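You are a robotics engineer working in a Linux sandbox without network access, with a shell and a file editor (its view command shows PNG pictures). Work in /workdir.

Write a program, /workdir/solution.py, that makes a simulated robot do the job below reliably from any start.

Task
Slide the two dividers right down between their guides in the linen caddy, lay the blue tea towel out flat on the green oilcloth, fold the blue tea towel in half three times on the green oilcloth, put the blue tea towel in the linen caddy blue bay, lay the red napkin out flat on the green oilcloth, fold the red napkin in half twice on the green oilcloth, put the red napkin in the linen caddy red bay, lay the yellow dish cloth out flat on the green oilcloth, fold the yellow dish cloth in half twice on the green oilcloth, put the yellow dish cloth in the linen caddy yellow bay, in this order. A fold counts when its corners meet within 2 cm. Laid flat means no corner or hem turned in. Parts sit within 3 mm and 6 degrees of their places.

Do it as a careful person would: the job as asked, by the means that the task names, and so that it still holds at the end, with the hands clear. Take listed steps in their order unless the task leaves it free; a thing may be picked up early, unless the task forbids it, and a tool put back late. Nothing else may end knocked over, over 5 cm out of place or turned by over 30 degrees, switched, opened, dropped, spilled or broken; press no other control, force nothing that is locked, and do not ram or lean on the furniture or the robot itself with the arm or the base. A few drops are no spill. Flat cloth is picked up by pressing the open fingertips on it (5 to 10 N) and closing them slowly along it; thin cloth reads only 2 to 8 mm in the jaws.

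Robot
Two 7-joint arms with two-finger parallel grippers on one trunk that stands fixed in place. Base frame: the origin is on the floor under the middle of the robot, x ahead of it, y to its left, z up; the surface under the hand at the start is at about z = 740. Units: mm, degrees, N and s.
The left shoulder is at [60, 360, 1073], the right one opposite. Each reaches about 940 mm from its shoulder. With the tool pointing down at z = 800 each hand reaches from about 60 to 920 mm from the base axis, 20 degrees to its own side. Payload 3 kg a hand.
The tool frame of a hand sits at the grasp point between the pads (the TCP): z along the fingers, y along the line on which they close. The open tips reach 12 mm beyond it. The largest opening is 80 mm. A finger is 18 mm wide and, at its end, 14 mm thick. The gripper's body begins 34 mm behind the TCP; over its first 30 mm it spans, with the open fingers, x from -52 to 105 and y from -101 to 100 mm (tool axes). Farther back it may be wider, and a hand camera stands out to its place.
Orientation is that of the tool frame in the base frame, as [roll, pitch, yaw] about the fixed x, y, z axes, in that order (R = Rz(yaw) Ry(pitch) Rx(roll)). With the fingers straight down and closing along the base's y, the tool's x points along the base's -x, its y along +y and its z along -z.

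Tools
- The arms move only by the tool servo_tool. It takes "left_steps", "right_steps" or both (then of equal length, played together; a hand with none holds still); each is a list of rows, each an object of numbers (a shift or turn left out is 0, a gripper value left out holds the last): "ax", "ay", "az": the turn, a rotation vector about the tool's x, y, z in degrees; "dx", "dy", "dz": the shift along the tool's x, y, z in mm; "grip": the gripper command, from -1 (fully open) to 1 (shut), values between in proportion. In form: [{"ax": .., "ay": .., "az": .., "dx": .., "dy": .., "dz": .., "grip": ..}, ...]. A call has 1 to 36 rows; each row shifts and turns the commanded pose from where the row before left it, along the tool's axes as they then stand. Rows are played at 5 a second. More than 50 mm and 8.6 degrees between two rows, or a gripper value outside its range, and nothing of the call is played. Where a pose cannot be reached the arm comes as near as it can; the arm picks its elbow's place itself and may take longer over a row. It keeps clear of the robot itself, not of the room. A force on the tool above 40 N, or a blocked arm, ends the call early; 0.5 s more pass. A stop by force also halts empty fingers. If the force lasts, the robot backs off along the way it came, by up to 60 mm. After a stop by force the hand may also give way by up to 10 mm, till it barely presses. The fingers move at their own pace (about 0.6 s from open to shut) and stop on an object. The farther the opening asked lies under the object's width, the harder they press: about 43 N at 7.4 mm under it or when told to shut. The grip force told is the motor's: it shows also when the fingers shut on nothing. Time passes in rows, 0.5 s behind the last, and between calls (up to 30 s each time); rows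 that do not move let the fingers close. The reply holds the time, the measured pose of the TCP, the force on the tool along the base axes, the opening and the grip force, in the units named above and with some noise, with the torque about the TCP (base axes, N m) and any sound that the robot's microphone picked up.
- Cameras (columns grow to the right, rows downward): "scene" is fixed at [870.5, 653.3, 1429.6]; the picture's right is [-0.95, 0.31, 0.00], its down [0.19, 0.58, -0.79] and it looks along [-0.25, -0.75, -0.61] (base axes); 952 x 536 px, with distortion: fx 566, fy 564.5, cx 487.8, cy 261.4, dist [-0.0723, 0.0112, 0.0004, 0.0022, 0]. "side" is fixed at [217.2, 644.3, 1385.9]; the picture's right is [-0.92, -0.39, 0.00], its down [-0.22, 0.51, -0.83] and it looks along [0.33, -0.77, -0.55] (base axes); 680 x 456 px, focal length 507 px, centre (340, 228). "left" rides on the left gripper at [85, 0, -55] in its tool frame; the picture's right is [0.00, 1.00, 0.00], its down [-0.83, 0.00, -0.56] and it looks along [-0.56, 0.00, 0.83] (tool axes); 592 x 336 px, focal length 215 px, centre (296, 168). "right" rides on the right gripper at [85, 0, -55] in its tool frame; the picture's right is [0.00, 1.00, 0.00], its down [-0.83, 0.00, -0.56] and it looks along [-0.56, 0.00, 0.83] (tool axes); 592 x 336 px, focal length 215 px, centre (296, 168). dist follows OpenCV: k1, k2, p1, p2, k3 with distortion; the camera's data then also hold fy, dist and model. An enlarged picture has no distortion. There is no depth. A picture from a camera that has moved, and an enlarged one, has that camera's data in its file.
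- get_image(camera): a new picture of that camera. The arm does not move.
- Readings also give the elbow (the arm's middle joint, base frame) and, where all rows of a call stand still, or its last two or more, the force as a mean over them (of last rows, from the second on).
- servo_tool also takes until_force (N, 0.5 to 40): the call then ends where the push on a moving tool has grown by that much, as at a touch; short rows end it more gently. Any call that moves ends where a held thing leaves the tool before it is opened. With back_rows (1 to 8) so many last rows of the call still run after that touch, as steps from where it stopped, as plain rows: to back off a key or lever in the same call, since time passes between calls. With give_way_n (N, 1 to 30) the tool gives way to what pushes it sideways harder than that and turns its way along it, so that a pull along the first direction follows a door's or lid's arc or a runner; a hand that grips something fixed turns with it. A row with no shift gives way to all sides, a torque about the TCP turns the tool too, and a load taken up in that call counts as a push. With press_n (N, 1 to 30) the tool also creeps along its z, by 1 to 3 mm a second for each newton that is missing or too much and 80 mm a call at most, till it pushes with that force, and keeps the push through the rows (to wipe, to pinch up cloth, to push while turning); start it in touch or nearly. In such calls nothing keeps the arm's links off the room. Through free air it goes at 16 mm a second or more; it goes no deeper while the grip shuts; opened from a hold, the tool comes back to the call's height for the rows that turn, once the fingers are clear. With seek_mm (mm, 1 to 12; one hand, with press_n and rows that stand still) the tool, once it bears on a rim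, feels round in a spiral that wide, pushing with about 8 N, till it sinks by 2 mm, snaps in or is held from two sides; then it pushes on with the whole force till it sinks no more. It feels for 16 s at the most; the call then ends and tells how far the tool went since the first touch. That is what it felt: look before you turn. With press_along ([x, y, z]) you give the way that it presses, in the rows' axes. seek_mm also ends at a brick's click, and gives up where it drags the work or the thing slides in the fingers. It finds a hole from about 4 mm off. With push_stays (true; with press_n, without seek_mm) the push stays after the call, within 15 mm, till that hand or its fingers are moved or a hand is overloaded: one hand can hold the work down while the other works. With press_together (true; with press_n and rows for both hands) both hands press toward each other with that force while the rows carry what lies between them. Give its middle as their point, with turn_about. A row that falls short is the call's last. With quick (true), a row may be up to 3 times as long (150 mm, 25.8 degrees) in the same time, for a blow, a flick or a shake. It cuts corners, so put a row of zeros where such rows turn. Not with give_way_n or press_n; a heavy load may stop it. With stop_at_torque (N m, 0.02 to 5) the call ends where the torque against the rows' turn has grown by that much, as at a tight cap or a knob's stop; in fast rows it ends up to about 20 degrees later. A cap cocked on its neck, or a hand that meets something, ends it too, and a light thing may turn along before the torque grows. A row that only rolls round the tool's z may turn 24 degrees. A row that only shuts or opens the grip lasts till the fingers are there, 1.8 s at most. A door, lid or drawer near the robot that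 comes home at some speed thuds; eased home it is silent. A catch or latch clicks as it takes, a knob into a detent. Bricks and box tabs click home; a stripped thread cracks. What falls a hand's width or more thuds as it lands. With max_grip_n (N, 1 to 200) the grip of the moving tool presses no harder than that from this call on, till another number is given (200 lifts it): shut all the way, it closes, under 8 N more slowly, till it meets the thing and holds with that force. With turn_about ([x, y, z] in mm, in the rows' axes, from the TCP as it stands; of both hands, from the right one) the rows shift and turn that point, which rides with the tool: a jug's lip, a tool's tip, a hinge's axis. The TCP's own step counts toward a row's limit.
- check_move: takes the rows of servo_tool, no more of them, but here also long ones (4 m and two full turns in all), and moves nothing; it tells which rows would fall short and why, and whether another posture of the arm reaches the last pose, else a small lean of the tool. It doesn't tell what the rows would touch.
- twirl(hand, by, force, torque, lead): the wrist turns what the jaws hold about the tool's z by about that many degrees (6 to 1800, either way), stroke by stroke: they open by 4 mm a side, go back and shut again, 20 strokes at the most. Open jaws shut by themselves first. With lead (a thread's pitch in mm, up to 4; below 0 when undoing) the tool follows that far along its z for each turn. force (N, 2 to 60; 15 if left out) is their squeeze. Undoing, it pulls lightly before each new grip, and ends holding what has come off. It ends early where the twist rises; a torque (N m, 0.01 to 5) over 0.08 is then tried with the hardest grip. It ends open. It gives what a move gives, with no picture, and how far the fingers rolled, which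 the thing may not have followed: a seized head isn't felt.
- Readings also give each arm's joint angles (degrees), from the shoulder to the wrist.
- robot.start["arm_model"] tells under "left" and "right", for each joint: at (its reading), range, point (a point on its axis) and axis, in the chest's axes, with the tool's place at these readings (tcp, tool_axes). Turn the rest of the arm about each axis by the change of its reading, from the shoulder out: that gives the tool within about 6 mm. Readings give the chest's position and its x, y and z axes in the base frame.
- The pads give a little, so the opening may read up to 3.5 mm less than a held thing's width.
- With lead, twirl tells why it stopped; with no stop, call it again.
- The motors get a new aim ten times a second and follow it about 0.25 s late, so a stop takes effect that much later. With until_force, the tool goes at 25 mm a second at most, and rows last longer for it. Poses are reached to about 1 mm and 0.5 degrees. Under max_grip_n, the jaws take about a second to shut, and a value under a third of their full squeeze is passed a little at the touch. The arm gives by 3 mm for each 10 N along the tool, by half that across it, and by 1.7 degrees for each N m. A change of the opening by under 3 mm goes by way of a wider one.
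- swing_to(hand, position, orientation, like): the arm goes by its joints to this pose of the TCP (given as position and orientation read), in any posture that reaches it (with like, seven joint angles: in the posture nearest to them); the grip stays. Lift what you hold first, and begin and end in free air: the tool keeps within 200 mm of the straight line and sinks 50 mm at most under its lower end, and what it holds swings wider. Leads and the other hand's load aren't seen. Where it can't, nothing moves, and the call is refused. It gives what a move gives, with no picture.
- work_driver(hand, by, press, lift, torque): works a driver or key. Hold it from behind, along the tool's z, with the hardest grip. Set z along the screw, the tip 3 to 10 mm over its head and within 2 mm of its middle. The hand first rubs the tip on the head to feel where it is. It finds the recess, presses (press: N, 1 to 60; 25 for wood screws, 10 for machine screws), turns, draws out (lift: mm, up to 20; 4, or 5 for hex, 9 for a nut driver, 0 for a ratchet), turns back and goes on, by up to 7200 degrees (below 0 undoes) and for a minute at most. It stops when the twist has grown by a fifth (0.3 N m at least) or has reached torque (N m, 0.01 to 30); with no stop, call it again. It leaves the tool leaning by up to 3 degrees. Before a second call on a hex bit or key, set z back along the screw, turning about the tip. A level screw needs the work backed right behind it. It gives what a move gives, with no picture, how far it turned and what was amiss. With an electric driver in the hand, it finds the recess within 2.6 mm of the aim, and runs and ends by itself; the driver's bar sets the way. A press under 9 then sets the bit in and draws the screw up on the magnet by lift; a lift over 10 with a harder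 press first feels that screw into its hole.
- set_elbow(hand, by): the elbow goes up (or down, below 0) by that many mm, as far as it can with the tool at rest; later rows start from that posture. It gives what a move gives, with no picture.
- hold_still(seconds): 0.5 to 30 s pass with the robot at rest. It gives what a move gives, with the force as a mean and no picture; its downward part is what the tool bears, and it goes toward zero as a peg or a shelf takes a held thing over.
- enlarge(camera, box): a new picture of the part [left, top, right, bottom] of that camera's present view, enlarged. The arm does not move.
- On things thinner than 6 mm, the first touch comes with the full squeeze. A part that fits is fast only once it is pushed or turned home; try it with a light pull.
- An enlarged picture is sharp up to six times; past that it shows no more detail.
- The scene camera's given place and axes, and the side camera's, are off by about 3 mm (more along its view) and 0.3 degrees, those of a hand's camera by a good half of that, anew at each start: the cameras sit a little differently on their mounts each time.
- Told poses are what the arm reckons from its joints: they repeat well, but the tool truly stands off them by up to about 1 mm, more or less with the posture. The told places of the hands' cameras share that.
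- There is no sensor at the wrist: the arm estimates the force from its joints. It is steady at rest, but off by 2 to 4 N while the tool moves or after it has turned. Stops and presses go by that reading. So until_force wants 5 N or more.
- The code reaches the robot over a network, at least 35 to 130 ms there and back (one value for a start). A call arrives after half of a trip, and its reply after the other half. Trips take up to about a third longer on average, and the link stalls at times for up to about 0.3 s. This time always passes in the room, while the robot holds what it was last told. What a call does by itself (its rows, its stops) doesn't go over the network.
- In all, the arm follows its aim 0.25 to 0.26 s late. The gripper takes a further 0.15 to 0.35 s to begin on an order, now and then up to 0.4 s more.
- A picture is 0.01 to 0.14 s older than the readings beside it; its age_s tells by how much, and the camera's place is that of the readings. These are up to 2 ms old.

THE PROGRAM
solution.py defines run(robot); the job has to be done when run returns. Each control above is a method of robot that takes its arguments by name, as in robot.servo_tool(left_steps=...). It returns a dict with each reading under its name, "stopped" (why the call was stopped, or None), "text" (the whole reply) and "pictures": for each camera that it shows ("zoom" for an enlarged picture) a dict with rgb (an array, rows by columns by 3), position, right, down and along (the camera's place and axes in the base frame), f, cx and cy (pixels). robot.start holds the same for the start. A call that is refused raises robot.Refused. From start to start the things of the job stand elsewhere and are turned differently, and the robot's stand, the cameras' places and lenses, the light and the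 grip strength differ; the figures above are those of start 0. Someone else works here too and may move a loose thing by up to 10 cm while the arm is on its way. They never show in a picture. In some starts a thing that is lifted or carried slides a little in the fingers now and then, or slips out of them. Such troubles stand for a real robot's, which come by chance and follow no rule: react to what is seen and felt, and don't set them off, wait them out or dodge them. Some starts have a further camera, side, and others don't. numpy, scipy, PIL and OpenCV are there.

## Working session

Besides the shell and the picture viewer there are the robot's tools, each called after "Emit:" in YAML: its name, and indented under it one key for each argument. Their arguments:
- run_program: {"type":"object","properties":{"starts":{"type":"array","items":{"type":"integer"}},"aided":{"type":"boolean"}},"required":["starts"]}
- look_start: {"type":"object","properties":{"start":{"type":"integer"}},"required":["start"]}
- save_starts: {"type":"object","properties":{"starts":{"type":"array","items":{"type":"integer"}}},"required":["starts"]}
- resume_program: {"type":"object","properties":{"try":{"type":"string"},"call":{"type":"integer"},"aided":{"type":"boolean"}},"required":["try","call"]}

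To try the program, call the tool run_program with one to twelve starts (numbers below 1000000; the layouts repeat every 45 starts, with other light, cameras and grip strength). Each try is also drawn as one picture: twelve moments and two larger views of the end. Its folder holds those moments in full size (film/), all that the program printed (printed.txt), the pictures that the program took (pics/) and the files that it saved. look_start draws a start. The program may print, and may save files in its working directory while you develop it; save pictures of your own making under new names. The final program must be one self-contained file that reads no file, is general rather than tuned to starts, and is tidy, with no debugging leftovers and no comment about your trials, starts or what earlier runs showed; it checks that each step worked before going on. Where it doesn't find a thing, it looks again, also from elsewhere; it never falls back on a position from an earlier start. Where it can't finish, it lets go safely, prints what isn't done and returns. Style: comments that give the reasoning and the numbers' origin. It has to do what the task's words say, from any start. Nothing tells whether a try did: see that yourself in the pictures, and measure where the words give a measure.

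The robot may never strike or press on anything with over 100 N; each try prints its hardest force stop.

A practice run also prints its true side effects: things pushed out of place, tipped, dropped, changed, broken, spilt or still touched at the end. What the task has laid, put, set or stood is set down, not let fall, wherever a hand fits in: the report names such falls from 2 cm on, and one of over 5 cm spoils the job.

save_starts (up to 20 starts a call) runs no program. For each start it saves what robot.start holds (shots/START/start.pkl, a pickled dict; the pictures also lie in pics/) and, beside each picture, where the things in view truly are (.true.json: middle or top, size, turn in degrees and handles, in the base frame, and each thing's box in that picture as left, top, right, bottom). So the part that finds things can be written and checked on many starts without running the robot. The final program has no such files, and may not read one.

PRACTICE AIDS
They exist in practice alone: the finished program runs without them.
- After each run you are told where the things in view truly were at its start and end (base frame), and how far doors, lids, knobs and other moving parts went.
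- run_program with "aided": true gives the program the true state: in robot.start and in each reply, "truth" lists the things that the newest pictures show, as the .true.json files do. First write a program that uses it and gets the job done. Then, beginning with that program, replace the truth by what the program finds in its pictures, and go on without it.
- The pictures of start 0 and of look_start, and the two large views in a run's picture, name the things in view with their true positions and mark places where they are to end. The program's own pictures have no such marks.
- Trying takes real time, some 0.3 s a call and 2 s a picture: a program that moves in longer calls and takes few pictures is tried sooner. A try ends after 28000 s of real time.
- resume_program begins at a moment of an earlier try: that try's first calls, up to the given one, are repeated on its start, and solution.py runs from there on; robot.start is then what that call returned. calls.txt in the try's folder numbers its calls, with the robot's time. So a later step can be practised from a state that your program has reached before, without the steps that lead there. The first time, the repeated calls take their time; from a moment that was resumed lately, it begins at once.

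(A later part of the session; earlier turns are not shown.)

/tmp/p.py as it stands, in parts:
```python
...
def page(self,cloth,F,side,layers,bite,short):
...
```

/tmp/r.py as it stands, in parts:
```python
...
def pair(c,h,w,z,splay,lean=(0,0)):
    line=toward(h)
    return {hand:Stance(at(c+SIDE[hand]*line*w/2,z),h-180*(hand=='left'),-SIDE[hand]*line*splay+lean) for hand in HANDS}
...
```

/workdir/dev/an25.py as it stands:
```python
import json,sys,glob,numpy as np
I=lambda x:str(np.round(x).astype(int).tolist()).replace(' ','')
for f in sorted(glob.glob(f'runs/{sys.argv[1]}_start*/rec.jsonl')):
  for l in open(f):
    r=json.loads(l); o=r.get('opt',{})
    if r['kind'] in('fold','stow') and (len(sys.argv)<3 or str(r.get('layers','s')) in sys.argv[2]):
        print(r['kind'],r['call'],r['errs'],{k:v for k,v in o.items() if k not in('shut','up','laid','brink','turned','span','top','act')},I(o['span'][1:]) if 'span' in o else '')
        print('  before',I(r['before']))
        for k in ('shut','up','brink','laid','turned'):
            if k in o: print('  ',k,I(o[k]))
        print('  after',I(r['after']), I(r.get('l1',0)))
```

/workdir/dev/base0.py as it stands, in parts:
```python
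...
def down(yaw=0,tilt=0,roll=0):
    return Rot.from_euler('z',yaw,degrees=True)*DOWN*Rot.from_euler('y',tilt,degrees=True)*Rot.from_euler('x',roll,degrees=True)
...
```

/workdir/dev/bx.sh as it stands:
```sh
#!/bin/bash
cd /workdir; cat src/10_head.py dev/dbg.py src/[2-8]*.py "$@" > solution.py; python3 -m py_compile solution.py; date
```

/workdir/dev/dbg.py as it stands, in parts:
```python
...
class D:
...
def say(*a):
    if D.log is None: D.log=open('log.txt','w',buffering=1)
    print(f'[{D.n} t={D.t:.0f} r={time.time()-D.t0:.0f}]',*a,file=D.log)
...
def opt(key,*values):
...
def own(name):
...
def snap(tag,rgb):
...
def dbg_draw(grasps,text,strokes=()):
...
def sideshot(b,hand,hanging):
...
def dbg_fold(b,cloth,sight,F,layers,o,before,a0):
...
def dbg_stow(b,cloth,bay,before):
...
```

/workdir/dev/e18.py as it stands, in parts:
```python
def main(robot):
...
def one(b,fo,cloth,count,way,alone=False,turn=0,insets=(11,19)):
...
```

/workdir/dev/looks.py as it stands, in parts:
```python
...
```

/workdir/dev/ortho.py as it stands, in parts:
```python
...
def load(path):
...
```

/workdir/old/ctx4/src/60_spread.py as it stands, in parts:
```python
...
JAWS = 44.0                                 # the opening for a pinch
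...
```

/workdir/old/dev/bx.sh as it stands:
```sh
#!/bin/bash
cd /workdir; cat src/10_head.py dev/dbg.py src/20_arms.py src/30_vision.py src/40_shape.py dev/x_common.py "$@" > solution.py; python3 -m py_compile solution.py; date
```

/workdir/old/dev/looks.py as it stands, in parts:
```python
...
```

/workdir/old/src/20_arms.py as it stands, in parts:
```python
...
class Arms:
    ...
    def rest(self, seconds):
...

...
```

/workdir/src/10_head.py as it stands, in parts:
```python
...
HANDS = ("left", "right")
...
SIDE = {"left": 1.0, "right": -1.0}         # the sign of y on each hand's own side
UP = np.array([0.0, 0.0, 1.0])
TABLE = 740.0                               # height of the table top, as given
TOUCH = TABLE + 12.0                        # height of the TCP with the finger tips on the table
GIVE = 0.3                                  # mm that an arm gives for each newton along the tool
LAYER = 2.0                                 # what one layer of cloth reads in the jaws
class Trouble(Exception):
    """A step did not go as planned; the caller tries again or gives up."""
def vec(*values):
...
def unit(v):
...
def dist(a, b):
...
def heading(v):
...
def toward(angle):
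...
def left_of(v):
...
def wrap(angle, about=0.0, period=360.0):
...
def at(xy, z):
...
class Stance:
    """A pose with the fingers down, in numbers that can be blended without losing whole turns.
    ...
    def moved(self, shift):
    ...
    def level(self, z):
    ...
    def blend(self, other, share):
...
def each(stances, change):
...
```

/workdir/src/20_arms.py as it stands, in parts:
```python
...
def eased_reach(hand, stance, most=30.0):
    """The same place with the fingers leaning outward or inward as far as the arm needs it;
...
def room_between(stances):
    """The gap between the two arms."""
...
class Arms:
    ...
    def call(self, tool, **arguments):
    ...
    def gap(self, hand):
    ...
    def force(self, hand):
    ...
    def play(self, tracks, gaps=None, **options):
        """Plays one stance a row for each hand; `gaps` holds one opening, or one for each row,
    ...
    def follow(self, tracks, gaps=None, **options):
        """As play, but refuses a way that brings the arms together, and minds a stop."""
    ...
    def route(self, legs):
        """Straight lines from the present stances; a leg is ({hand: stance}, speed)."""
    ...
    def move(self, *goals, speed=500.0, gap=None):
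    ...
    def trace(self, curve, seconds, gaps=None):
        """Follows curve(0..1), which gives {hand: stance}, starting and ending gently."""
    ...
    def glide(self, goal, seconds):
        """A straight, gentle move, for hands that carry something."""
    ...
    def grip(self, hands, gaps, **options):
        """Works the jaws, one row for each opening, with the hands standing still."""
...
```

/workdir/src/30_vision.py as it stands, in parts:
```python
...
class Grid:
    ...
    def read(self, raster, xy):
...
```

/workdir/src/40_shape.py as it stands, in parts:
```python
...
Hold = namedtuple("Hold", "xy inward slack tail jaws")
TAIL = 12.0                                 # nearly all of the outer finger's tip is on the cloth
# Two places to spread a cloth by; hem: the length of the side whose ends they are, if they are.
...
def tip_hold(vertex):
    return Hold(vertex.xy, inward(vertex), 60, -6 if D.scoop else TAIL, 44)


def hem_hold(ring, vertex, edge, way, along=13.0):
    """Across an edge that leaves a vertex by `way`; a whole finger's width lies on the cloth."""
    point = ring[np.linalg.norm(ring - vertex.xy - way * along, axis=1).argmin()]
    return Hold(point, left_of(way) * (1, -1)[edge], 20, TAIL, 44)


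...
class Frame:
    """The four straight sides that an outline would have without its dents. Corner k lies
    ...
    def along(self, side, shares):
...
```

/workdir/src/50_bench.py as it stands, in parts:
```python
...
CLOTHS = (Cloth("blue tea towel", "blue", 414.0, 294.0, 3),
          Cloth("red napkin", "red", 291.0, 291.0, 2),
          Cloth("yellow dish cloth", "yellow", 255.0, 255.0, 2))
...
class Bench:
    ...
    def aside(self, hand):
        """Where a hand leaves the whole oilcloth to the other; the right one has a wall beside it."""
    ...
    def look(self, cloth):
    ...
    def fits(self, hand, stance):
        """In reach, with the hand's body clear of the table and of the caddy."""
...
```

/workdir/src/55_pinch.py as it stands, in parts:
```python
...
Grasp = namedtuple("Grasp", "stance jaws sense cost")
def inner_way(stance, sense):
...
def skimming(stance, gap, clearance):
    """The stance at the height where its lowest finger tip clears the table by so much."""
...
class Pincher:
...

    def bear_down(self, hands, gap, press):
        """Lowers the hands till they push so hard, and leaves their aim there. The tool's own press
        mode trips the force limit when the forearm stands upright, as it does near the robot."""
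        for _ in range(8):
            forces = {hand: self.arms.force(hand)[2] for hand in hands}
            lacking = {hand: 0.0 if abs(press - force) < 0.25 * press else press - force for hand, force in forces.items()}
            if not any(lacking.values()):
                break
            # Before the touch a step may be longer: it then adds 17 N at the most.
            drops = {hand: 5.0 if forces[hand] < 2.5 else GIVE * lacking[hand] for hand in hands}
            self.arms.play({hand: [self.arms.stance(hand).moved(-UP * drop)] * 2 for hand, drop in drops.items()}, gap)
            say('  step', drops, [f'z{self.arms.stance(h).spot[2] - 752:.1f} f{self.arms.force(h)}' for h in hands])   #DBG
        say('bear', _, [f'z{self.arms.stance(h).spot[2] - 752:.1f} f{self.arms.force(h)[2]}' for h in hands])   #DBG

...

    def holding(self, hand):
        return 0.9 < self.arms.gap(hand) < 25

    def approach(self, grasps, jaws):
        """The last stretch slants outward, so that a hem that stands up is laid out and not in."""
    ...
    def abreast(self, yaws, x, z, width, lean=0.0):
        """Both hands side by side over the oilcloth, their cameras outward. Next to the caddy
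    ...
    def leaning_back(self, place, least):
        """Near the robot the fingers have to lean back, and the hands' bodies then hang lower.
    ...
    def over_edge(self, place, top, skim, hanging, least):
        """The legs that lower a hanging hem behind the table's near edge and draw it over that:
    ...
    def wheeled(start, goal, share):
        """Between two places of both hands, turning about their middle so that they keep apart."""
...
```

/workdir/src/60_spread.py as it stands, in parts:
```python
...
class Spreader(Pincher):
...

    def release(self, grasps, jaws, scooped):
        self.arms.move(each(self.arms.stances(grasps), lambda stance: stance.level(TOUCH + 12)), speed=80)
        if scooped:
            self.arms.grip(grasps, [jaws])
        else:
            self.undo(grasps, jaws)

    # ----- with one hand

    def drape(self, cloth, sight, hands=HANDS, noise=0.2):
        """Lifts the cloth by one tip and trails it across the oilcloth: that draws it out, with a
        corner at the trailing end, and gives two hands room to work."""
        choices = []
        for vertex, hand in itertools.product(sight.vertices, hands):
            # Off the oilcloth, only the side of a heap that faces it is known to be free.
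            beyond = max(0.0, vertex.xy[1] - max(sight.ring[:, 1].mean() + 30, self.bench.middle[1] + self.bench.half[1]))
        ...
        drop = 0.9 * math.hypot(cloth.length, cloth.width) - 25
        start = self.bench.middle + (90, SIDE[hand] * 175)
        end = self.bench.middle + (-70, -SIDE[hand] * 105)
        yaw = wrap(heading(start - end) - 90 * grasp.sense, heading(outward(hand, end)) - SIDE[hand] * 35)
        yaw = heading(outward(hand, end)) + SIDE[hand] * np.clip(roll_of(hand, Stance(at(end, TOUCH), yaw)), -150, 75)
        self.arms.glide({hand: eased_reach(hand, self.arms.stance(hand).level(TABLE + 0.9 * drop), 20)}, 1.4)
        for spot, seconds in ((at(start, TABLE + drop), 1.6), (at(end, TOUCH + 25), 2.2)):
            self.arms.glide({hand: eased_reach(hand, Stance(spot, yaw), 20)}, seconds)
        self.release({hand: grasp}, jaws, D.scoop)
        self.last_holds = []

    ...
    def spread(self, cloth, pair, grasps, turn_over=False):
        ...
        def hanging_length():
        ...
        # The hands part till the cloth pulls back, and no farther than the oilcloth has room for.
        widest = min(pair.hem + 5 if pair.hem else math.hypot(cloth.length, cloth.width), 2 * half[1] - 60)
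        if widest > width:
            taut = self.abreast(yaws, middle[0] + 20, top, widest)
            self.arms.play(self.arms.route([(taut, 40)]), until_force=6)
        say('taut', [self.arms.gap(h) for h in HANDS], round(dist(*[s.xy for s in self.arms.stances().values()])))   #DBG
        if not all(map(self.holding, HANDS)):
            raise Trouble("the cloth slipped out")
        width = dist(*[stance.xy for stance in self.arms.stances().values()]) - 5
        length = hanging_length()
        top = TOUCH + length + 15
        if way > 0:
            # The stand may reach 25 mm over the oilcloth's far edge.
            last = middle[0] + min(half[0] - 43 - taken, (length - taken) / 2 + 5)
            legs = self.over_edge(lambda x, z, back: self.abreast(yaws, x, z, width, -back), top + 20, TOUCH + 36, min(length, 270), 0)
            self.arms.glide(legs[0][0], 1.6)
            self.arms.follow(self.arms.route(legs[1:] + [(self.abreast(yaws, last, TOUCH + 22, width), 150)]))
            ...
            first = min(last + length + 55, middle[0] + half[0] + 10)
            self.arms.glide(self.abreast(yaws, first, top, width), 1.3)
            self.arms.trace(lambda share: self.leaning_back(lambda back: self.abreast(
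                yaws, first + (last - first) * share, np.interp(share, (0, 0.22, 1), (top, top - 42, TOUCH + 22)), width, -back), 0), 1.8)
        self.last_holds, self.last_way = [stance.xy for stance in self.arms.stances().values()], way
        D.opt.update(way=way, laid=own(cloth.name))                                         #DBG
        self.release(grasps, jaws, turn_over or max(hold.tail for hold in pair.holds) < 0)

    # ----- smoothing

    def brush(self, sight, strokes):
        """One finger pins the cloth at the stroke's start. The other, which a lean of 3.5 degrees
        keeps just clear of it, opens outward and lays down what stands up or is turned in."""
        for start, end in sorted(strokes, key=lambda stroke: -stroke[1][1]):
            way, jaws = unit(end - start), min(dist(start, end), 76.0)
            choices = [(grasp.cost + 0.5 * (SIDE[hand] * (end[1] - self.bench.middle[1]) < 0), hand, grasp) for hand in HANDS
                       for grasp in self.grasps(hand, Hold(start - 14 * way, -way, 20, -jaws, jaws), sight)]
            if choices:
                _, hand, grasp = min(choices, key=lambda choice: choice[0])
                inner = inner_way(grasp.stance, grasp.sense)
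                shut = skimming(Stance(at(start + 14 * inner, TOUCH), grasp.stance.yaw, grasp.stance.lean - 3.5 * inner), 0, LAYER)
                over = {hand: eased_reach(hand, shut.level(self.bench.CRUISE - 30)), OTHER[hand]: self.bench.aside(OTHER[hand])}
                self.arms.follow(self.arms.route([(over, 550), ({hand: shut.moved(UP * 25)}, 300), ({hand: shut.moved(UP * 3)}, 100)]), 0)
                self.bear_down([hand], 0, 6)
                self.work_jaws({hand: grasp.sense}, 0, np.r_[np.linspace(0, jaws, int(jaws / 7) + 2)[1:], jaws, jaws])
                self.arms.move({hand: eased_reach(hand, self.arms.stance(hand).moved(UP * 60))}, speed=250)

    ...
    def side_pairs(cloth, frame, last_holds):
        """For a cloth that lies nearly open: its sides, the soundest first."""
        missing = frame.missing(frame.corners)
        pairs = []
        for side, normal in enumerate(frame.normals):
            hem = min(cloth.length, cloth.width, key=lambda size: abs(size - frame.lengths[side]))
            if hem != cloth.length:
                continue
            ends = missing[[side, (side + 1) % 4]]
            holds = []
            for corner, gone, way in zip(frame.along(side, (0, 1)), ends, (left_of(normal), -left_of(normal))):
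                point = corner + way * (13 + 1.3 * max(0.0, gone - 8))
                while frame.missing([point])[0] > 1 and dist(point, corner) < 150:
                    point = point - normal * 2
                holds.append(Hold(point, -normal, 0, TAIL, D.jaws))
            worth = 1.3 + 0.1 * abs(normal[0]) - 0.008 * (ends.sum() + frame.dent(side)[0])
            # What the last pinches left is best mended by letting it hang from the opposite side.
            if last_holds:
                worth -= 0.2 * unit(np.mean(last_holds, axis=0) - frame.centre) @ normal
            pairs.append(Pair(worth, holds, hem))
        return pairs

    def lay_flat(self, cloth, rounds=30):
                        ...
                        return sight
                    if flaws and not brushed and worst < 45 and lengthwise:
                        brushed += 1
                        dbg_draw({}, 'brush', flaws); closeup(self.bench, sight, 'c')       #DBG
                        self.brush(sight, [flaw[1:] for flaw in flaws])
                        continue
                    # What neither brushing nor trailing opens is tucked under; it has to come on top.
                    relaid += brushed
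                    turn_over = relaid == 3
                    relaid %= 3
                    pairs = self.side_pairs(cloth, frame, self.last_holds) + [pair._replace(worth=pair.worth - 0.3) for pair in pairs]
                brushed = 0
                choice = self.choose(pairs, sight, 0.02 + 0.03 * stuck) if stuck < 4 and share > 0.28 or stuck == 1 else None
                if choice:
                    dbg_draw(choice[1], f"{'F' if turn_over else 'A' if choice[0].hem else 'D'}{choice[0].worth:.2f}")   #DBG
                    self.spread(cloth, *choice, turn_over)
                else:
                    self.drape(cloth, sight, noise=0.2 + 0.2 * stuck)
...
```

```bash
cd /workdir; mkdir -p old/ctx7; cp src/*.py old/ctx7/; python3 - <<'E'
import re
p='src/55_pinch.py'; s=open(p).read()
a=s.index("    def bear_down("); b=s.index("    def holding(")
s=s[:a]+'''    def bear_down(self, touching, gap, press):
        """Presses at these stances, and leaves the hands' aim there. The arms give like springs,
        so their lag behind the aim tells the force; the joints' own estimate of it, and with that
        the tool's press mode, is erratic where a forearm stands upright."""
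        aims = each(touching, lambda stance: stance.moved(-UP * GIVE * press))
        stopped = self.arms.play({hand: [aim] * 2 for hand, aim in aims.items()}, gap)
        now = self.arms.stances(aims)
        lacking = {hand: GIVE * press - (0.0 if stopped else now[hand].spot[2] - aims[hand].spot[2]) for hand in aims}
        say('bear', [f'z{now[h].spot[2] - 752:.1f} lack{lacking[h]:.1f} f{self.arms.force(h)[2]}' for h in aims])   #DBG
        if max(map(abs, lacking.values())) > 0.3 * GIVE * press:
            self.arms.play({hand: [now[hand].moved(-UP * lacking[hand])] for hand in aims}, gap)

    def work_jaws(self, senses, start, gaps, draw=0.0):
        """Changes the opening from `start` through `gaps` while pressing. The hands shift so that
        the inner fingers stand still, or else go outward by `draw` in all; if those moved inward,
        two hands would pull the cloth out of each other's jaws."""
        now = self.arms.stances(senses)
        shifts = (start - np.array(gaps)) / 2 - np.linspace(0, draw, len(gaps))
        return self.arms.play({hand: [now[hand].moved(inner_way(now[hand], sense) * shift) for shift in shifts]
                               for hand, sense in senses.items()}, gaps)

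    def close(self, grasps, jaws, press):
        """Closes slowly at first, while the cloth begins to buckle."""
        self.bear_down(each(grasps, lambda grasp: grasp.stance), jaws, press)
        stopped = self.work_jaws(each(grasps, lambda grasp: grasp.sense), jaws,
                                 jaws * vec(0.92, 0.84, 0.76, 0.68, 0.59, 0.5, 0.39, 0.25, 0, 0))
        if stopped:
            self.arms.grip(grasps, [0, 0])
        say('pinch', jaws, [f"{h[0]} z{self.arms.stance(h).spot[2] - 752:.1f} g{self.arms.gap(h)} f{self.arms.force(h)[2]}" for h in grasps])   #DBG

    def undo(self, grasps, jaws, draw=10.0):
        """Eases the jaws, presses and opens them, which draws the loops out flat, and rises."""
        self.bear_down(each(self.arms.stances(grasps), lambda stance: skimming(stance, 8, LAYER)), 8, 9)
        self.work_jaws(each(grasps, lambda grasp: grasp.sense), 8, np.interp(range(7 + int(draw / 10)), (-1, 5), (8, jaws)), draw)
        self.arms.move(each(self.arms.stances(grasps), lambda stance: stance.moved(UP * 25)), speed=120, gap=jaws)

'''+s[b:]
open(p,'w').write(s)

p='src/60_spread.py'; s=open(p).read()
a=s.index("    def release("); b=s.index("    # ----- with one hand")
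s=s[:a]+'''    def release(self, grasps, jaws, scooped, draw=10.0):
        self.arms.move(each(self.arms.stances(grasps), lambda stance: skimming(stance, 0, 9)), speed=80)
        if scooped:
            self.arms.grip(grasps, [jaws])
        else:
            self.undo(grasps, jaws, draw)

'''+s[b:]
a=s.index("        width = dist(*[stance.xy for stance in self.arms.stances().values()]) - 5"); b=s.index("    # ----- smoothing")
s=s[:a]+'''        width = dist(*[stance.xy for stance in self.arms.stances().values()]) - 3
        length = hanging_length()
        top, skim = TOUCH + length + 15, TOUCH + 48

        def placed(x, z):
            return self.leaning_back(lambda back: self.abreast(yaws, x, z, width, -back), 0)

        if way > 0:
            # The stand may reach 25 mm over the oilcloth's far edge.
            last = middle[0] + min(half[0] - 60 - taken, (length - taken) / 2 - 12)
            legs = self.over_edge(lambda x, z, back: self.abreast(yaws, x, z, width, -back), top + 20, skim, min(length, 250), 0)
            self.arms.glide(legs[0][0], 1.6)
            self.arms.follow(self.arms.route(legs[1:] + [(placed(last, skim), 150)]))
        else:
            # With no edge to draw it over, the hem meets the table at a shallow angle and is drawn on.
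            last = max(middle[0] - (length - taken) / 2, middle[0] - half[0] + taken + 40)
            first = min(last + length + 55, middle[0] + half[0] + 10)
            self.arms.glide(self.abreast(yaws, first, top, width), 1.3)
            self.arms.trace(lambda share: placed(first + (last - first) * share,
                                                 np.interp(share, (0, 0.22, 1), (top, top - 42, skim))), 1.8)
        # Between the hands the held hem hangs about 35 mm. They come down backward, which lays it
        # outward, and then draw out the slack that this has left behind them.
        back = -20 if turn_over else opt('back', 5, 20, 35)
        self.arms.glide(placed(last - way * back, TOUCH + 9), 0.8)
        self.last_holds, self.last_way = [stance.xy for stance in self.arms.stances().values()], way
        D.opt.update(way=way, laid=own(cloth.name))                                         #DBG
        self.release(grasps, jaws, turn_over or max(hold.tail for hold in pair.holds) < 0, back + 28)

'''+s[b:]
s=s.replace("self.bear_down([hand], 0, 6)","self.bear_down({hand: shut}, 0, 6)").replace("D.jaws))","JAWS))").replace("turn_over = relaid == 3\n                    relaid %= 3","turn_over = relaid == 3\n                    relaid %= 3")
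s=s.replace("self.release({hand: grasp}, jaws, D.scoop)","self.release({hand: grasp}, jaws, False)")
open(p,'w').write(s)
p='src/40_shape.py'; s=open(p).read()
s=s.replace("-6 if D.scoop else TAIL, 44)","TAIL, JAWS)").replace("20, TAIL, 44)","20, TAIL, JAWS)").replace("TAIL = 12.0 ","JAWS = 44.0                                 # a narrower pinch misses, a wider one leaves a longer crease\nTAIL = 12.0 ")
open(p,'w').write(s)
E
cat > src/65_fold.py <<'E'

# ---------------------------------------------------------------------------------------------
# Folding, and putting away
# ---------------------------------------------------------------------------------------------

# Where a crease is pinched: the middle between the hands, the heading from the right hand to the
# left one, their distance, and how far their fingers lean toward each other.
Span = namedtuple("Span", "centre line width splay")
FAR, LEFT, NEAR, RIGHT = range(4)


def facing(span, z, back=0.0):
    """Both hands on a crease, their cameras outward; the fingers lean `back` across it."""
    way = toward(span.line)
    return {hand: Stance(at(span.centre + SIDE[hand] * way * span.width / 2, z), span.line - 180 * (hand == "left"),
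                         back * left_of(way) - SIDE[hand] * way * span.splay) for hand in HANDS}


class Folder(Pincher):
    """The first fold is made by pinching its crease and lifting till the halves hang side by side:
    so they come out even by themselves. Such a pinch loses the lower layers of a folded cloth, so
    the later folds are made by scooping up one end and turning it over like a page."""

    # ----- the first fold

    def crease(self, frame, sides, jaws):
        """The best way to pinch the line from the middle of one of these sides to the opposite one.
        Upright fingers slip least, so they lean only as far as the wrists need room."""
        found = []
        for side, splay in itertools.product(sides, (-12, -7, 0, 4, 7, 10, 14)):
            ends = [frame.along(k, [0.5])[0] - frame.normals[k] * 17 for k in (side, (side + 2) % 4)]
            for left, right in (ends, ends[::-1]):
                span = Span((left + right) / 2, wrap(heading(left - right), 90), dist(left, right), splay)
                stances = each(facing(span, TOUCH), lambda stance: skimming(stance, jaws, LAYER))
                room = room_between(stances)
                if room > 5 and all(self.bench.fits(hand, stance) for hand, stance in stances.items()):
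                    found.append((min(room, 12) - 0.7 * abs(splay) - 0.05 * abs(span.line - 90), span, stances))
        if not found:
            raise Trouble("the crease is out of reach")
        return max(found, key=lambda way: way[0])[1:]

    def take_up(self, stances, jaws):
        grasps = each(stances, lambda stance: Grasp(stance, jaws, 0, 0))
        dbg_draw(grasps, 'M')                                                               #DBG
        middle = (stances["left"].xy + stances["right"].xy) / 2
        wide = each(stances, lambda stance: stance.moved(unit(stance.xy - middle) * 40).level(self.bench.CRUISE + 40))
        start = self.arms.stances()
        self.arms.trace(lambda share: self.wheeled(start, wide, share), 1.6, jaws)
        self.arms.follow(self.arms.route([(each(stances, lambda stance: stance.moved(UP * rise)), speed)
                                          for rise, speed in ((26, 300), (4, 80))]), jaws)
        self.close(grasps, jaws, 10)
        D.opt['gaps'] = [self.arms.gap(h) for h in stances]; D.opt['shut'] = own(D.last[1].name)   #DBG
        if not all(map(self.holding, stances)):
            self.undo(grasps, jaws)
            return False
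        return True

    def draw_on(self, span, hanging, end):
        """Lifts what the hands hold, lowers its hems behind the table's edge and trails it on
        till its middle lies at `end`."""
        top = TOUCH + hanging + 22
        self.arms.glide(facing(span, top), 0.8 + hanging / 200)
        D.opt.update(up=own(D.last[1].name), upgap=[self.arms.gap(h) for h in HANDS])       #DBG
        square = span._replace(line=90.0)
        legs = self.over_edge(lambda x, z, back: facing(square._replace(centre=vec(x, end[1])), z, back), top, TOUCH + 34, hanging, 18)
        brink, back = vec(self.bench.table_edge - 28, end[1]), -legs.pop(0)[0]["right"].lean[0]
        self.arms.trace(lambda share: facing(span._replace(centre=span.centre + (brink - span.centre) * share,
                                                           line=span.line + (90 - span.line) * share), top, back * share),
                        1.5 + abs(90 - span.line) / 60)
        legs.append((facing(square._replace(centre=end + (hanging / 2, 0)), TOUCH + 18, 18), 130))
        self.arms.follow(self.arms.route(legs))
        D.opt['laid'] = own(D.last[1].name)                                                 #DBG
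        if not all(map(self.holding, HANDS)):
            raise Trouble("the cloth slipped out")

    def halve(self, cloth, frame):
        """Halves the cloth's width, and leaves it as a strip that runs from left to right."""
        jaws = 46
        sides = [k for k in (FAR, LEFT) if frame.lengths[k] < 1.15 * cloth.width]
        span, stances = self.crease(frame, sides, jaws)
        if not self.take_up(stances, jaws):
            return False
        self.draw_on(span, cloth.width / 2 - (jaws / 2 - 5), self.bench.middle + (-10, -15 if cloth.folds == 3 else 0))
        self.arms.grip(HANDS, [60])
        self.arms.move(each(self.arms.stances(), lambda stance: stance.moved(UP * 60)), speed=150)
        return True

    # ----- the later folds

    def scoop(self, frame, bite, layers):
        """Takes all layers at the middle of the left side with the right hand. The outer finger is
        set on the table beside them and the inner one on top; the hand leans so that both bear."""
        thickness, jaws, out = layers * LAYER, bite + 12, frame.normals[LEFT]
        centre = frame.along(LEFT, [0.5])[0] - out * (bite - jaws / 2)
        lean = -out * math.degrees(math.atan(0.6 * thickness / (jaws + 14)))
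        stance = skimming(Stance(at(centre, TOUCH), heading(out) - 90, lean), jaws, 0.4 * thickness)
        grasps = {"right": Grasp(stance, jaws, -1, 0)}
        dbg_draw(grasps, 'P')                                                               #DBG
        self.arms.move({"left": self.bench.aside("left")}, speed=550)
        self.approach(each(grasps, lambda grasp: grasp._replace(stance=stance.moved(UP * 0.6 * thickness))), jaws)
        self.close(grasps, jaws, 10)
        D.opt['gaps'] = [self.arms.gap('right')]; D.opt['shut'] = own(D.last[1].name); prof(self.bench)   #DBG
        if not self.holding("right"):
            self.arms.move({"right": self.arms.stance("right").moved(UP * 40)}, speed=150)
        return self.holding("right")

    def turn_page(self, frame, layers):
        """Carries the left end over to the right one, on a way flatter than a circle so that the
        lower half stays down. Let go, the part in the jaws springs out and covers the rest."""
        bite = opt('bite', *BITES[layers])
        if not self.scoop(frame, bite, layers):
            return False
        held, out = self.arms.stance("right"), frame.normals[RIGHT]
        spot = frame.along(RIGHT, [0.5])[0] - out * (bite - SHORT[layers])
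        end = self.over_caddy(Stance(at(spot, TOUCH + 2 * layers * LAYER + 3), heading(-out) - 90))
        height = 0.35 * dist(held.xy, end.xy)
        self.arms.trace(lambda share: {"right": held.blend(end, (1 - math.cos(math.pi * share)) / 2)
                                       .moved(UP * height * math.sin(math.pi * share))}, 3.0)
        D.opt['laid'] = own(D.last[1].name); prof(self.bench)                               #DBG
        if not self.holding("right"):
            raise Trouble("the cloth slipped out")
        self.arms.grip(["right"], [40])
        D.opt['turned'] = own(D.last[1].name); prof(self.bench)                             #DBG
        self.arms.move({"right": end.moved(UP * 60)}, speed=150)
        return True

    def over_caddy(self, stance):
        """Leans the right hand till its body clears the caddy."""
        leaning = (Stance(stance.spot, stance.yaw, (0, -lean)) for lean in range(0, 16, 2))
        return next((stance for stance in leaning if self.bench.fits("right", stance.moved(-UP * 3))), stance)

    def fold(self, cloth, sight, first=0):
        """Makes all folds, and returns the sight of the bundle."""
        for count in range(first, cloth.folds):
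            area = sight.area
            for _ in range(3):
                frame = Frame(sight.ring)
                D.frame = frame; before = own(cloth.name)                                   #DBG
                done = self.turn_page(frame, 2 ** count) if count else self.halve(cloth, frame)
                o = dict(D.opt)                                                             #DBG
                sight = self.bench.look(cloth)
                if sight is None:
                    raise Trouble(f"the {cloth.name} was lost from sight")
                dbg_fold(self.bench, cloth, sight, frame, 2 ** count, o, before, area)      #DBG
                if done:
                    break
            if not 0.4 < sight.area / area < 0.64:
                dbg_draw({}, 'bad')                                                         #DBG
                raise Trouble(f"a fold of the {cloth.name} came out uneven")
        return sight

    # ----- putting away

    def stow(self, cloth, sight):
        """Takes the bundle by its last crease, which holds all layers, and trails it into its bay."""
        hand, (bay, room) = "right", self.bench.bays[cloth.colour]
        frame, layers = Frame(sight.ring), 2 ** cloth.folds
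        length, bite = frame.lengths[[FAR, NEAR]].mean(), opt('bite', *BITES['stow'])
        D.frame = frame; before = own(cloth.name)                                           #DBG
        if not self.scoop(frame, bite, layers):
            raise Trouble("the pinch missed")
        hanging = length - bite
        high = self.bench.HIGH_EDGE + 12 + hanging + 20
        self.arms.glide({hand: self.arms.stance(hand).level(high)}, 1.4)
        sideshot(self.bench, hand, hanging); D.opt['up'] = own(cloth.name); D.opt['upgap'] = self.arms.gap(hand)   #DBG
        # The hand starts over the bay's end that is nearer to the caddy's middle.
        way = -1 if bay[0] < self.bench.middle[0] else 1
        last = bay[0] + way * (hanging - length / 2 + 8)
        first = bay[0] - way * (room / 2 + 25)

        def placed(x, z):
            return {hand: eased_reach(hand, Stance(vec(x, bay[1], z), -90 * way))}

        self.arms.glide(placed(first, high), 2.2)
        top, low = TABLE + 30 + 12 + hanging, TOUCH + 6 + layers * LAYER + 10
        self.arms.glide(placed(first, top), 0.6)
        self.arms.trace(lambda share: placed(first + (last - first) * share, np.interp(share, (0, 0.35, 1), (top, top - 12, low))), 2.0)
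        D.opt['laid'] = own(cloth.name); prof(self.bench)                                   #DBG
        self.arms.grip([hand], [40])
        self.arms.move({hand: eased_reach(hand, self.arms.stance(hand).level(self.bench.CRUISE + 20))}, speed=200)
        dbg_stow(self.bench, cloth, bay, before)                                            #DBG

BITES = {2: (40,), 4: (44,), 'stow': (44,)}; SHORT = {2: 8, 4: 12}
E
cat >> dev/dbg.py <<'E'
def prof(b,h='right'): snap('t',b.arms.call('enlarge',camera=h,box=[116,90,476,295])['pictures']['zoom']['rgb'])
E
cat > /tmp/x.py <<'E'
def body(b,a,sp,fo):
    c=CLOTHS[0]; s=b.look(c); fo.stow(c,fo.fold(c,s))
E
dev/bx.sh dev/e18.py /tmp/x.py; python3 dev/fake.py 3 8 034_start2
```

```text
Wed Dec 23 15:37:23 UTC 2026
    reply = self.arms.call("enlarge", camera=hand, box=[int(edge) for edge in box])
  File "/workdir/solution.py", line 254, in call
    reply = getattr(self.robot, tool)(**arguments)
  File "/workdir/dev/fake.py", line 28, in enlarge
    d=pickle.load(open(s.looks[s.k%len(s.looks)],'rb')); plan=cv2.imdecode(d['plans'][-(camera=='right')],1); c=S.hand_camera(s.a.stance(camera))
                               ~~~^~~~~~~~~~~~~
ZeroDivisionError: integer modulo by zero
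```

Emit:
resume_program:
  try: "009_start3"
  call: 32
  aided: true

```text
start 3: the program ran to its end; ended at 129 s after 63 calls; force stops 0; side effects: none; picture: runs/043_start3/film.png
truly, at the start (base frame, mm): divider middle [853.0, -146.0, 769.0], turned 83.0 degrees; divider middle [902.0, -152.0, 769.0], turned 83.0 degrees; blue tea towel middle [644.0, -101.0, 758.0], its own corners [[604.0, -214.0, 742.0], [602.0, -99.0, 741.0], [692.0, -20.0, 741.0], [787.0, -167.0, 742.0]], 27% lying open; green oilcloth top [571.0, -90.0, 740.0], turned 90.0 degrees; linen caddy blue bay top [476.0, -445.0, 746.0], turned 90.0 degrees; red napkin middle [509.0, 199.0, 759.0], its own corners [[517.0, 115.0, 741.0], [598.0, 196.0, 768.0], [541.0, 328.0, 752.0], [432.0, 155.0, 741.0]], 28% lying open; linen caddy red bay top [814.0, -445.0, 746.0], turned 90.0 degrees; yellow dish cloth middle [739.0, 265.0, 754.0], its own corners [[854.0, 272.0, 753.0], [804.0, 287.0, 741.0], [624.0, 312.0, 741.0], [703.0, 159.0, 742.0]], 37% lying open; linen caddy yellow bay top [636.0, -445.0, 746.0], turned 90.0 degrees; linen caddy middle [654.0, -445.0, 762.0], turned -90.0 degrees; green baguette pizza middle [566.0, 461.0, 761.0], turned 88.0 degrees; serving board middle [566.0, 495.0, 746.0], turned 90.0 degrees; red baguette pizza middle [566.0, 529.0, 761.0], turned 93.0 degrees; divider stand middle [877.0, -149.0, 750.0], turned 83.0 degrees
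truly, at the end (base frame, mm): divider middle [852.0, -146.0, 769.0], turned 83.0 degrees; divider middle [902.0, -152.0, 769.0], turned 83.0 degrees; blue tea towel middle [467.0, -446.0, 756.0], its own corners [[526.0, -512.0, 747.0], [519.0, -522.0, 747.0], [523.0, -517.0, 748.0], [524.0, -500.0, 750.0]], 15% lying open; green oilcloth top [571.0, -90.0, 740.0], turned 90.0 degrees; linen caddy blue bay top [476.0, -445.0, 746.0], turned 90.0 degrees; red napkin middle [509.0, 187.0, 754.0], its own corners [[541.0, 64.0, 743.0], [600.0, 196.0, 775.0], [541.0, 328.0, 752.0], [432.0, 155.0, 741.0]], 33% lying open; linen caddy red bay top [814.0, -445.0, 746.0], turned 90.0 degrees; yellow dish cloth middle [739.0, 265.0, 754.0], its own corners [[854.0, 272.0, 753.0], [804.0, 287.0, 741.0], [624.0, 312.0, 741.0], [703.0, 159.0, 742.0]], 37% lying open; linen caddy yellow bay top [636.0, -445.0, 746.0], turned 90.0 degrees; linen caddy middle [654.0, -445.0, 762.0], turned -90.0 degrees; green baguette pizza middle [566.0, 461.0, 761.0], turned 88.0 degrees; serving board middle [566.0, 495.0, 746.0], turned 90.0 degrees; red baguette pizza middle [566.0, 529.0, 761.0], turned 93.0 degrees
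```

```bash
cd /workdir; cut -c1-200 runs/043_start3/log.txt; python3 dev/an25.py 043; python3 dev/looks.py 043 330 '*' 3
```

```text
[2 t=0 r=100] look 1 0.96 own [[718,-295,756],[727,113,743],[436,101,741],[441,-302,744]] open 0.96 top 756.0
[5 t=54 r=106] bear ['z3.4 lack-0.2 f7.9', 'z2.8 lack0.4 f6.4']
[6 t=63 r=124] pinch 46 ['l z3.4 g2.7 f8.4', 'r z2.8 g2.7 f6.8']
[14 t=75 r=150] look 2 0.49 own [[496,-316,741],[493,97,752],[496,87,750],[516,-320,746]] open 0.5 top 755.0
[16 t=75 r=151] fold 1 [10, 20, 403, 407, 413, 418] 0.51
[19 t=80 r=155] bear ['z2.5 lack0.4 f7.1']
[20 t=83 r=161] pinch 52 ['r z1.8 g6.2 f7.7']
[29 t=92 r=181] look 8 0.25 own [[497,-316,741],[490,-318,742],[495,-320,742],[516,-321,744]] open 0.26 top 763.0
[31 t=92 r=182] fold 2 [4, 5, 7, 20, 21, 26] 0.51
[34 t=97 r=187] bear ['z3.0 lack2.8 f2.2']
[36 t=100 r=196] pinch 56 ['r z2.8 g4.3 f6.3']
[45 t=108 r=218] look 14 0.14 own [[492,-322,741],[484,-324,742],[490,-327,742],[511,-329,743]] open 0.14 top 801.0
[47 t=108 r=219] fold 4 [5, 7, 8, 20, 21, 27] 0.55
[50 t=112 r=222] bear ['z8.1 lack3.5 f3.2']
[52 t=115 r=230] pinch 56 ['r z11.5 g8.2 f14.0']
[63 t=128 r=266] stow [5, 7, 8, 20, 21, 27] [6, 6, 12, 12, 17, 23]
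fold 16 [10, 20, 403, 407, 413, 418] {'gaps': [2.7, 2.7], 'upgap': [2.7, 2.7]} 
  before [[718,-295,756],[727,113,743],[436,101,741],[441,-302,744]]
   shut [[694,-301,756],[710,111,742],[459,104,741],[465,-295,742]]
   up [[598,-302,763],[594,111,753],[573,101,757],[569,-304,780]]
   laid [[496,-316,741],[493,98,751],[496,87,750],[518,-320,745]]
  after [[496,-316,741],[493,97,752],[496,87,750],[516,-320,746]] [408,146,419,143]
fold 31 [4, 5, 7, 20, 21, 26] {'bite': 40, 'gaps': [6.2]} 
  before [[496,-316,741],[493,97,752],[496,87,750],[516,-320,746]]
   shut [[496,-316,741],[504,93,741],[502,76,765],[516,-320,746]]
   laid [[498,-316,741],[514,-256,774],[497,-288,773],[518,-321,745]]
   turned [[497,-316,741],[493,-315,763],[495,-317,755],[517,-321,746]]
  after [[497,-316,741],[490,-318,742],[495,-320,742],[516,-321,744]] [207,149,203,148]
fold 47 [5, 7, 8, 20, 21, 27] {'bite': 44, 'gaps': [4.3]} 
  before [[497,-316,741],[490,-318,742],[495,-320,742],[516,-321,744]]
   shut [[493,-320,741],[486,-322,742],[492,-324,742],[512,-326,745]]
   laid [[492,-323,741],[486,-325,742],[491,-327,743],[512,-329,745]]
   turned [[492,-322,741],[485,-325,742],[491,-327,742],[511,-329,744]]
  after [[492,-322,741],[484,-324,742],[490,-327,742],[511,-329,743]] [118,150,105,150]
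stow 63 [6, 6, 12, 12, 17, 23] {'bite': 44, 'gaps': [8.2], 'upgap': 6.2} 
  before [[492,-322,741],[484,-324,742],[490,-327,742],[511,-329,743]]
   shut [[490,-324,741],[482,-325,742],[488,-328,742],[509,-331,744]]
   up [[499,-250,787],[484,-279,806],[490,-273,799],[506,-267,794]]
   laid [[526,-512,747],[519,-522,747],[522,-516,748],[524,-500,750]]
  after [[526,-512,747],[519,-522,747],[523,-517,748],[524,-500,750]] 0
```

View /workdir/view/a.png

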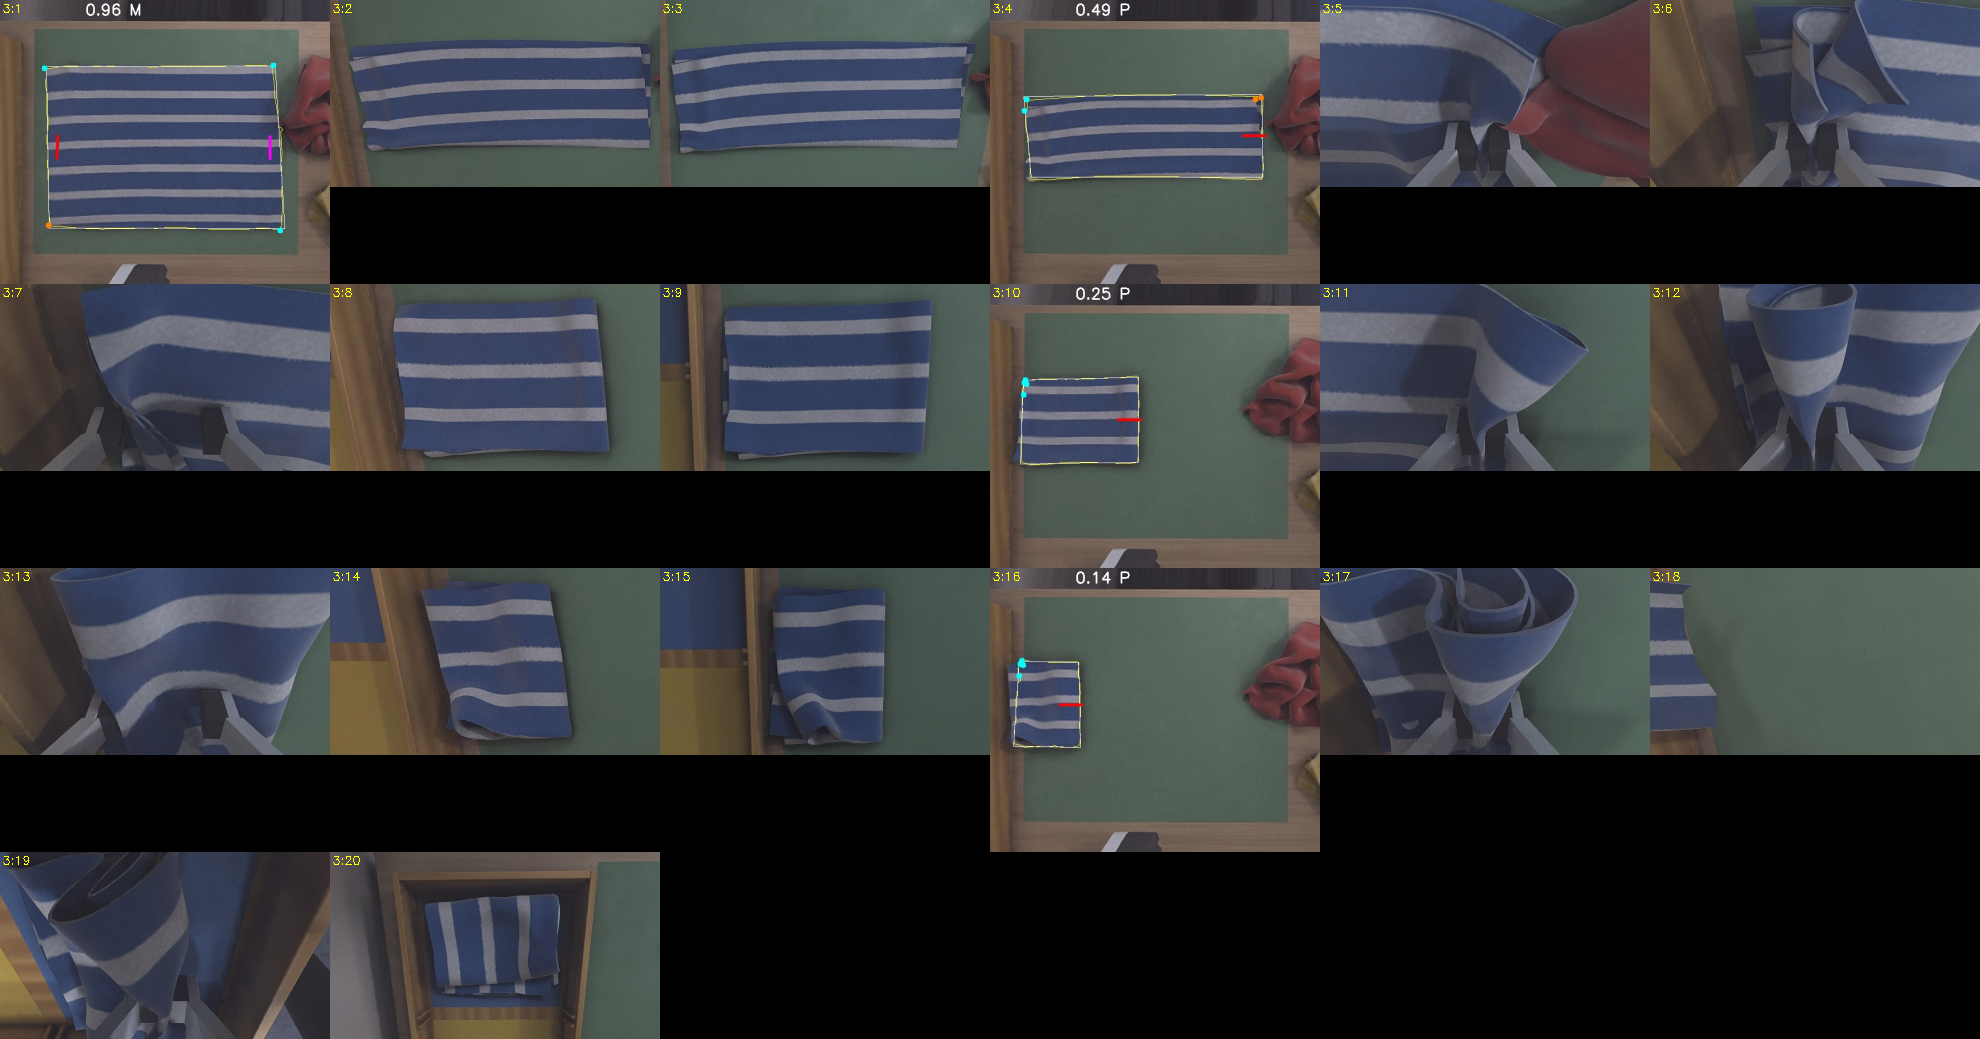

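```bash
cd /workdir; ls runs/016_start*/ -d; ls runs/016_start0 runs/016_start0/pics; cat runs/016_start0/pics/$(ls runs/016_start0/pics | grep zoom.json | head -3 | tail -1); python3 - <<'E'
import json
for t in json.load(open('shots/0/pics/000_scene.true.json'))['things']:
    if any(k in t['name'] for k in ('divider','caddy')): print(t)
E
python3 - <<'E'
import glob,cv2,numpy as np
fs=sorted(glob.glob('runs/016_start0/v*.jpg')); print(fs)
ims=[cv2.resize(cv2.imread(f),(592,336)) for f in fs if 'survey' not in f][:9]
while len(ims)%3: ims.append(ims[0]*0)
cv2.imwrite('view/a.png',np.vstack([np.hstack(ims[i:i+3]) for i in range(0,len(ims),3)]))
E
```

```text
runs/016_start0/
runs/016_start1/
runs/016_start10/
runs/016_start11/
runs/016_start2/
runs/016_start3/
runs/016_start4/
runs/016_start5/
runs/016_start9/
runs/016_start0:
calls.txt
film
film.png
log.txt
look014.pkl
look015.pkl
pics
printed.txt
rec.jsonl
solution.py
v001_survey.jpg
v002_survey.jpg
v003_caddy.jpg
v004_caddy.jpg
v005_caddy.jpg
v006_stand.jpg
v007_div.jpg
v008_stand.jpg
v009_div.jpg
v010_in.jpg
v011_stand.jpg
v012_div.jpg
v013_in.jpg
v014_look.jpg
v015_look.jpg

runs/016_start0/pics:
000_left.json
000_left.png
000_right.json
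000_right.png
000_scene.json
000_scene.png
000_side.json
000_side.png
002_left.json
002_left.png
003_right.json
003_right.png
007_zoom.json
007_zoom.png
009_zoom.json
009_zoom.png
012_zoom.json
012_zoom.png
014_zoom.json
014_zoom.png
016_zoom.json
016_zoom.png
025_zoom.json
025_zoom.png
027_zoom.json
027_zoom.png
040_zoom.json
040_zoom.png
042_zoom.json
042_zoom.png
045_zoom.json
045_zoom.png
058_zoom.json
058_zoom.png
062_zoom.json
062_zoom.png
063_zoom.json
063_zoom.png
080_zoom.json
080_zoom.png
081_zoom.json
081_zoom.png
{"position": [621.2, -360.6, 984.8], "right": [0.9858, 0.1679, -0.0026], "down": [0.1403, -0.8151, 0.5621], "along": [0.0923, -0.5545, -0.8271], "f": 378.2, "cx": 272.3, "cy": 295.5, "age_s": 0.02}{'name': 'divider', 'centre': [848.0, -209.0, 769.0], 'size': [186.0, 6.0, 46.0], 'yaw': 127.0, 'tilt': 0, 'foot_top_z': [746.0, 792.0], 'box': [315, 246, 391, 302]}
{'name': 'divider', 'centre': [888.0, -179.0, 769.0], 'size': [186.0, 6.0, 46.0], 'yaw': 127.0, 'tilt': 0, 'foot_top_z': [746.0, 792.0], 'box': [294, 260, 371, 317]}
{'name': 'linen caddy blue bay', 'top': [476.0, -445.0, 746.0], 'size': [184.0, 142.0], 'yaw': 90.0}
{'name': 'linen caddy red bay', 'top': [814.0, -445.0, 746.0], 'size': [184.0, 178.0], 'yaw': 90.0}
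{'name': 'linen caddy yellow bay', 'top': [636.0, -445.0, 746.0], 'size': [184.0, 158.0], 'yaw': 90.0}
{'name': 'linen caddy', 'centre': [654.0, -445.0, 762.0], 'size': [202.0, 516.0, 45.0], 'yaw': -90.0, 'tilt': 0, 'foot_top_z': [740.0, 785.0], 'box': [303, 156, 547, 252]}
['runs/016_start0/v001_survey.jpg', 'runs/016_start0/v002_survey.jpg', 'runs/016_start0/v003_caddy.jpg', 'runs/016_start0/v004_caddy.jpg', 'runs/016_start0/v005_caddy.jpg', 'runs/016_start0/v006_stand.jpg', 'runs/016_start0/v007_div.jpg', 'runs/016_start0/v008_stand.jpg', 'runs/016_start0/v009_div.jpg', 'runs/016_start0/v010_in.jpg', 'runs/016_start0/v011_stand.jpg', 'runs/016_start0/v012_div.jpg', 'runs/016_start0/v013_in.jpg', 'runs/016_start0/v014_look.jpg', 'runs/016_start0/v015_look.jpg']
```

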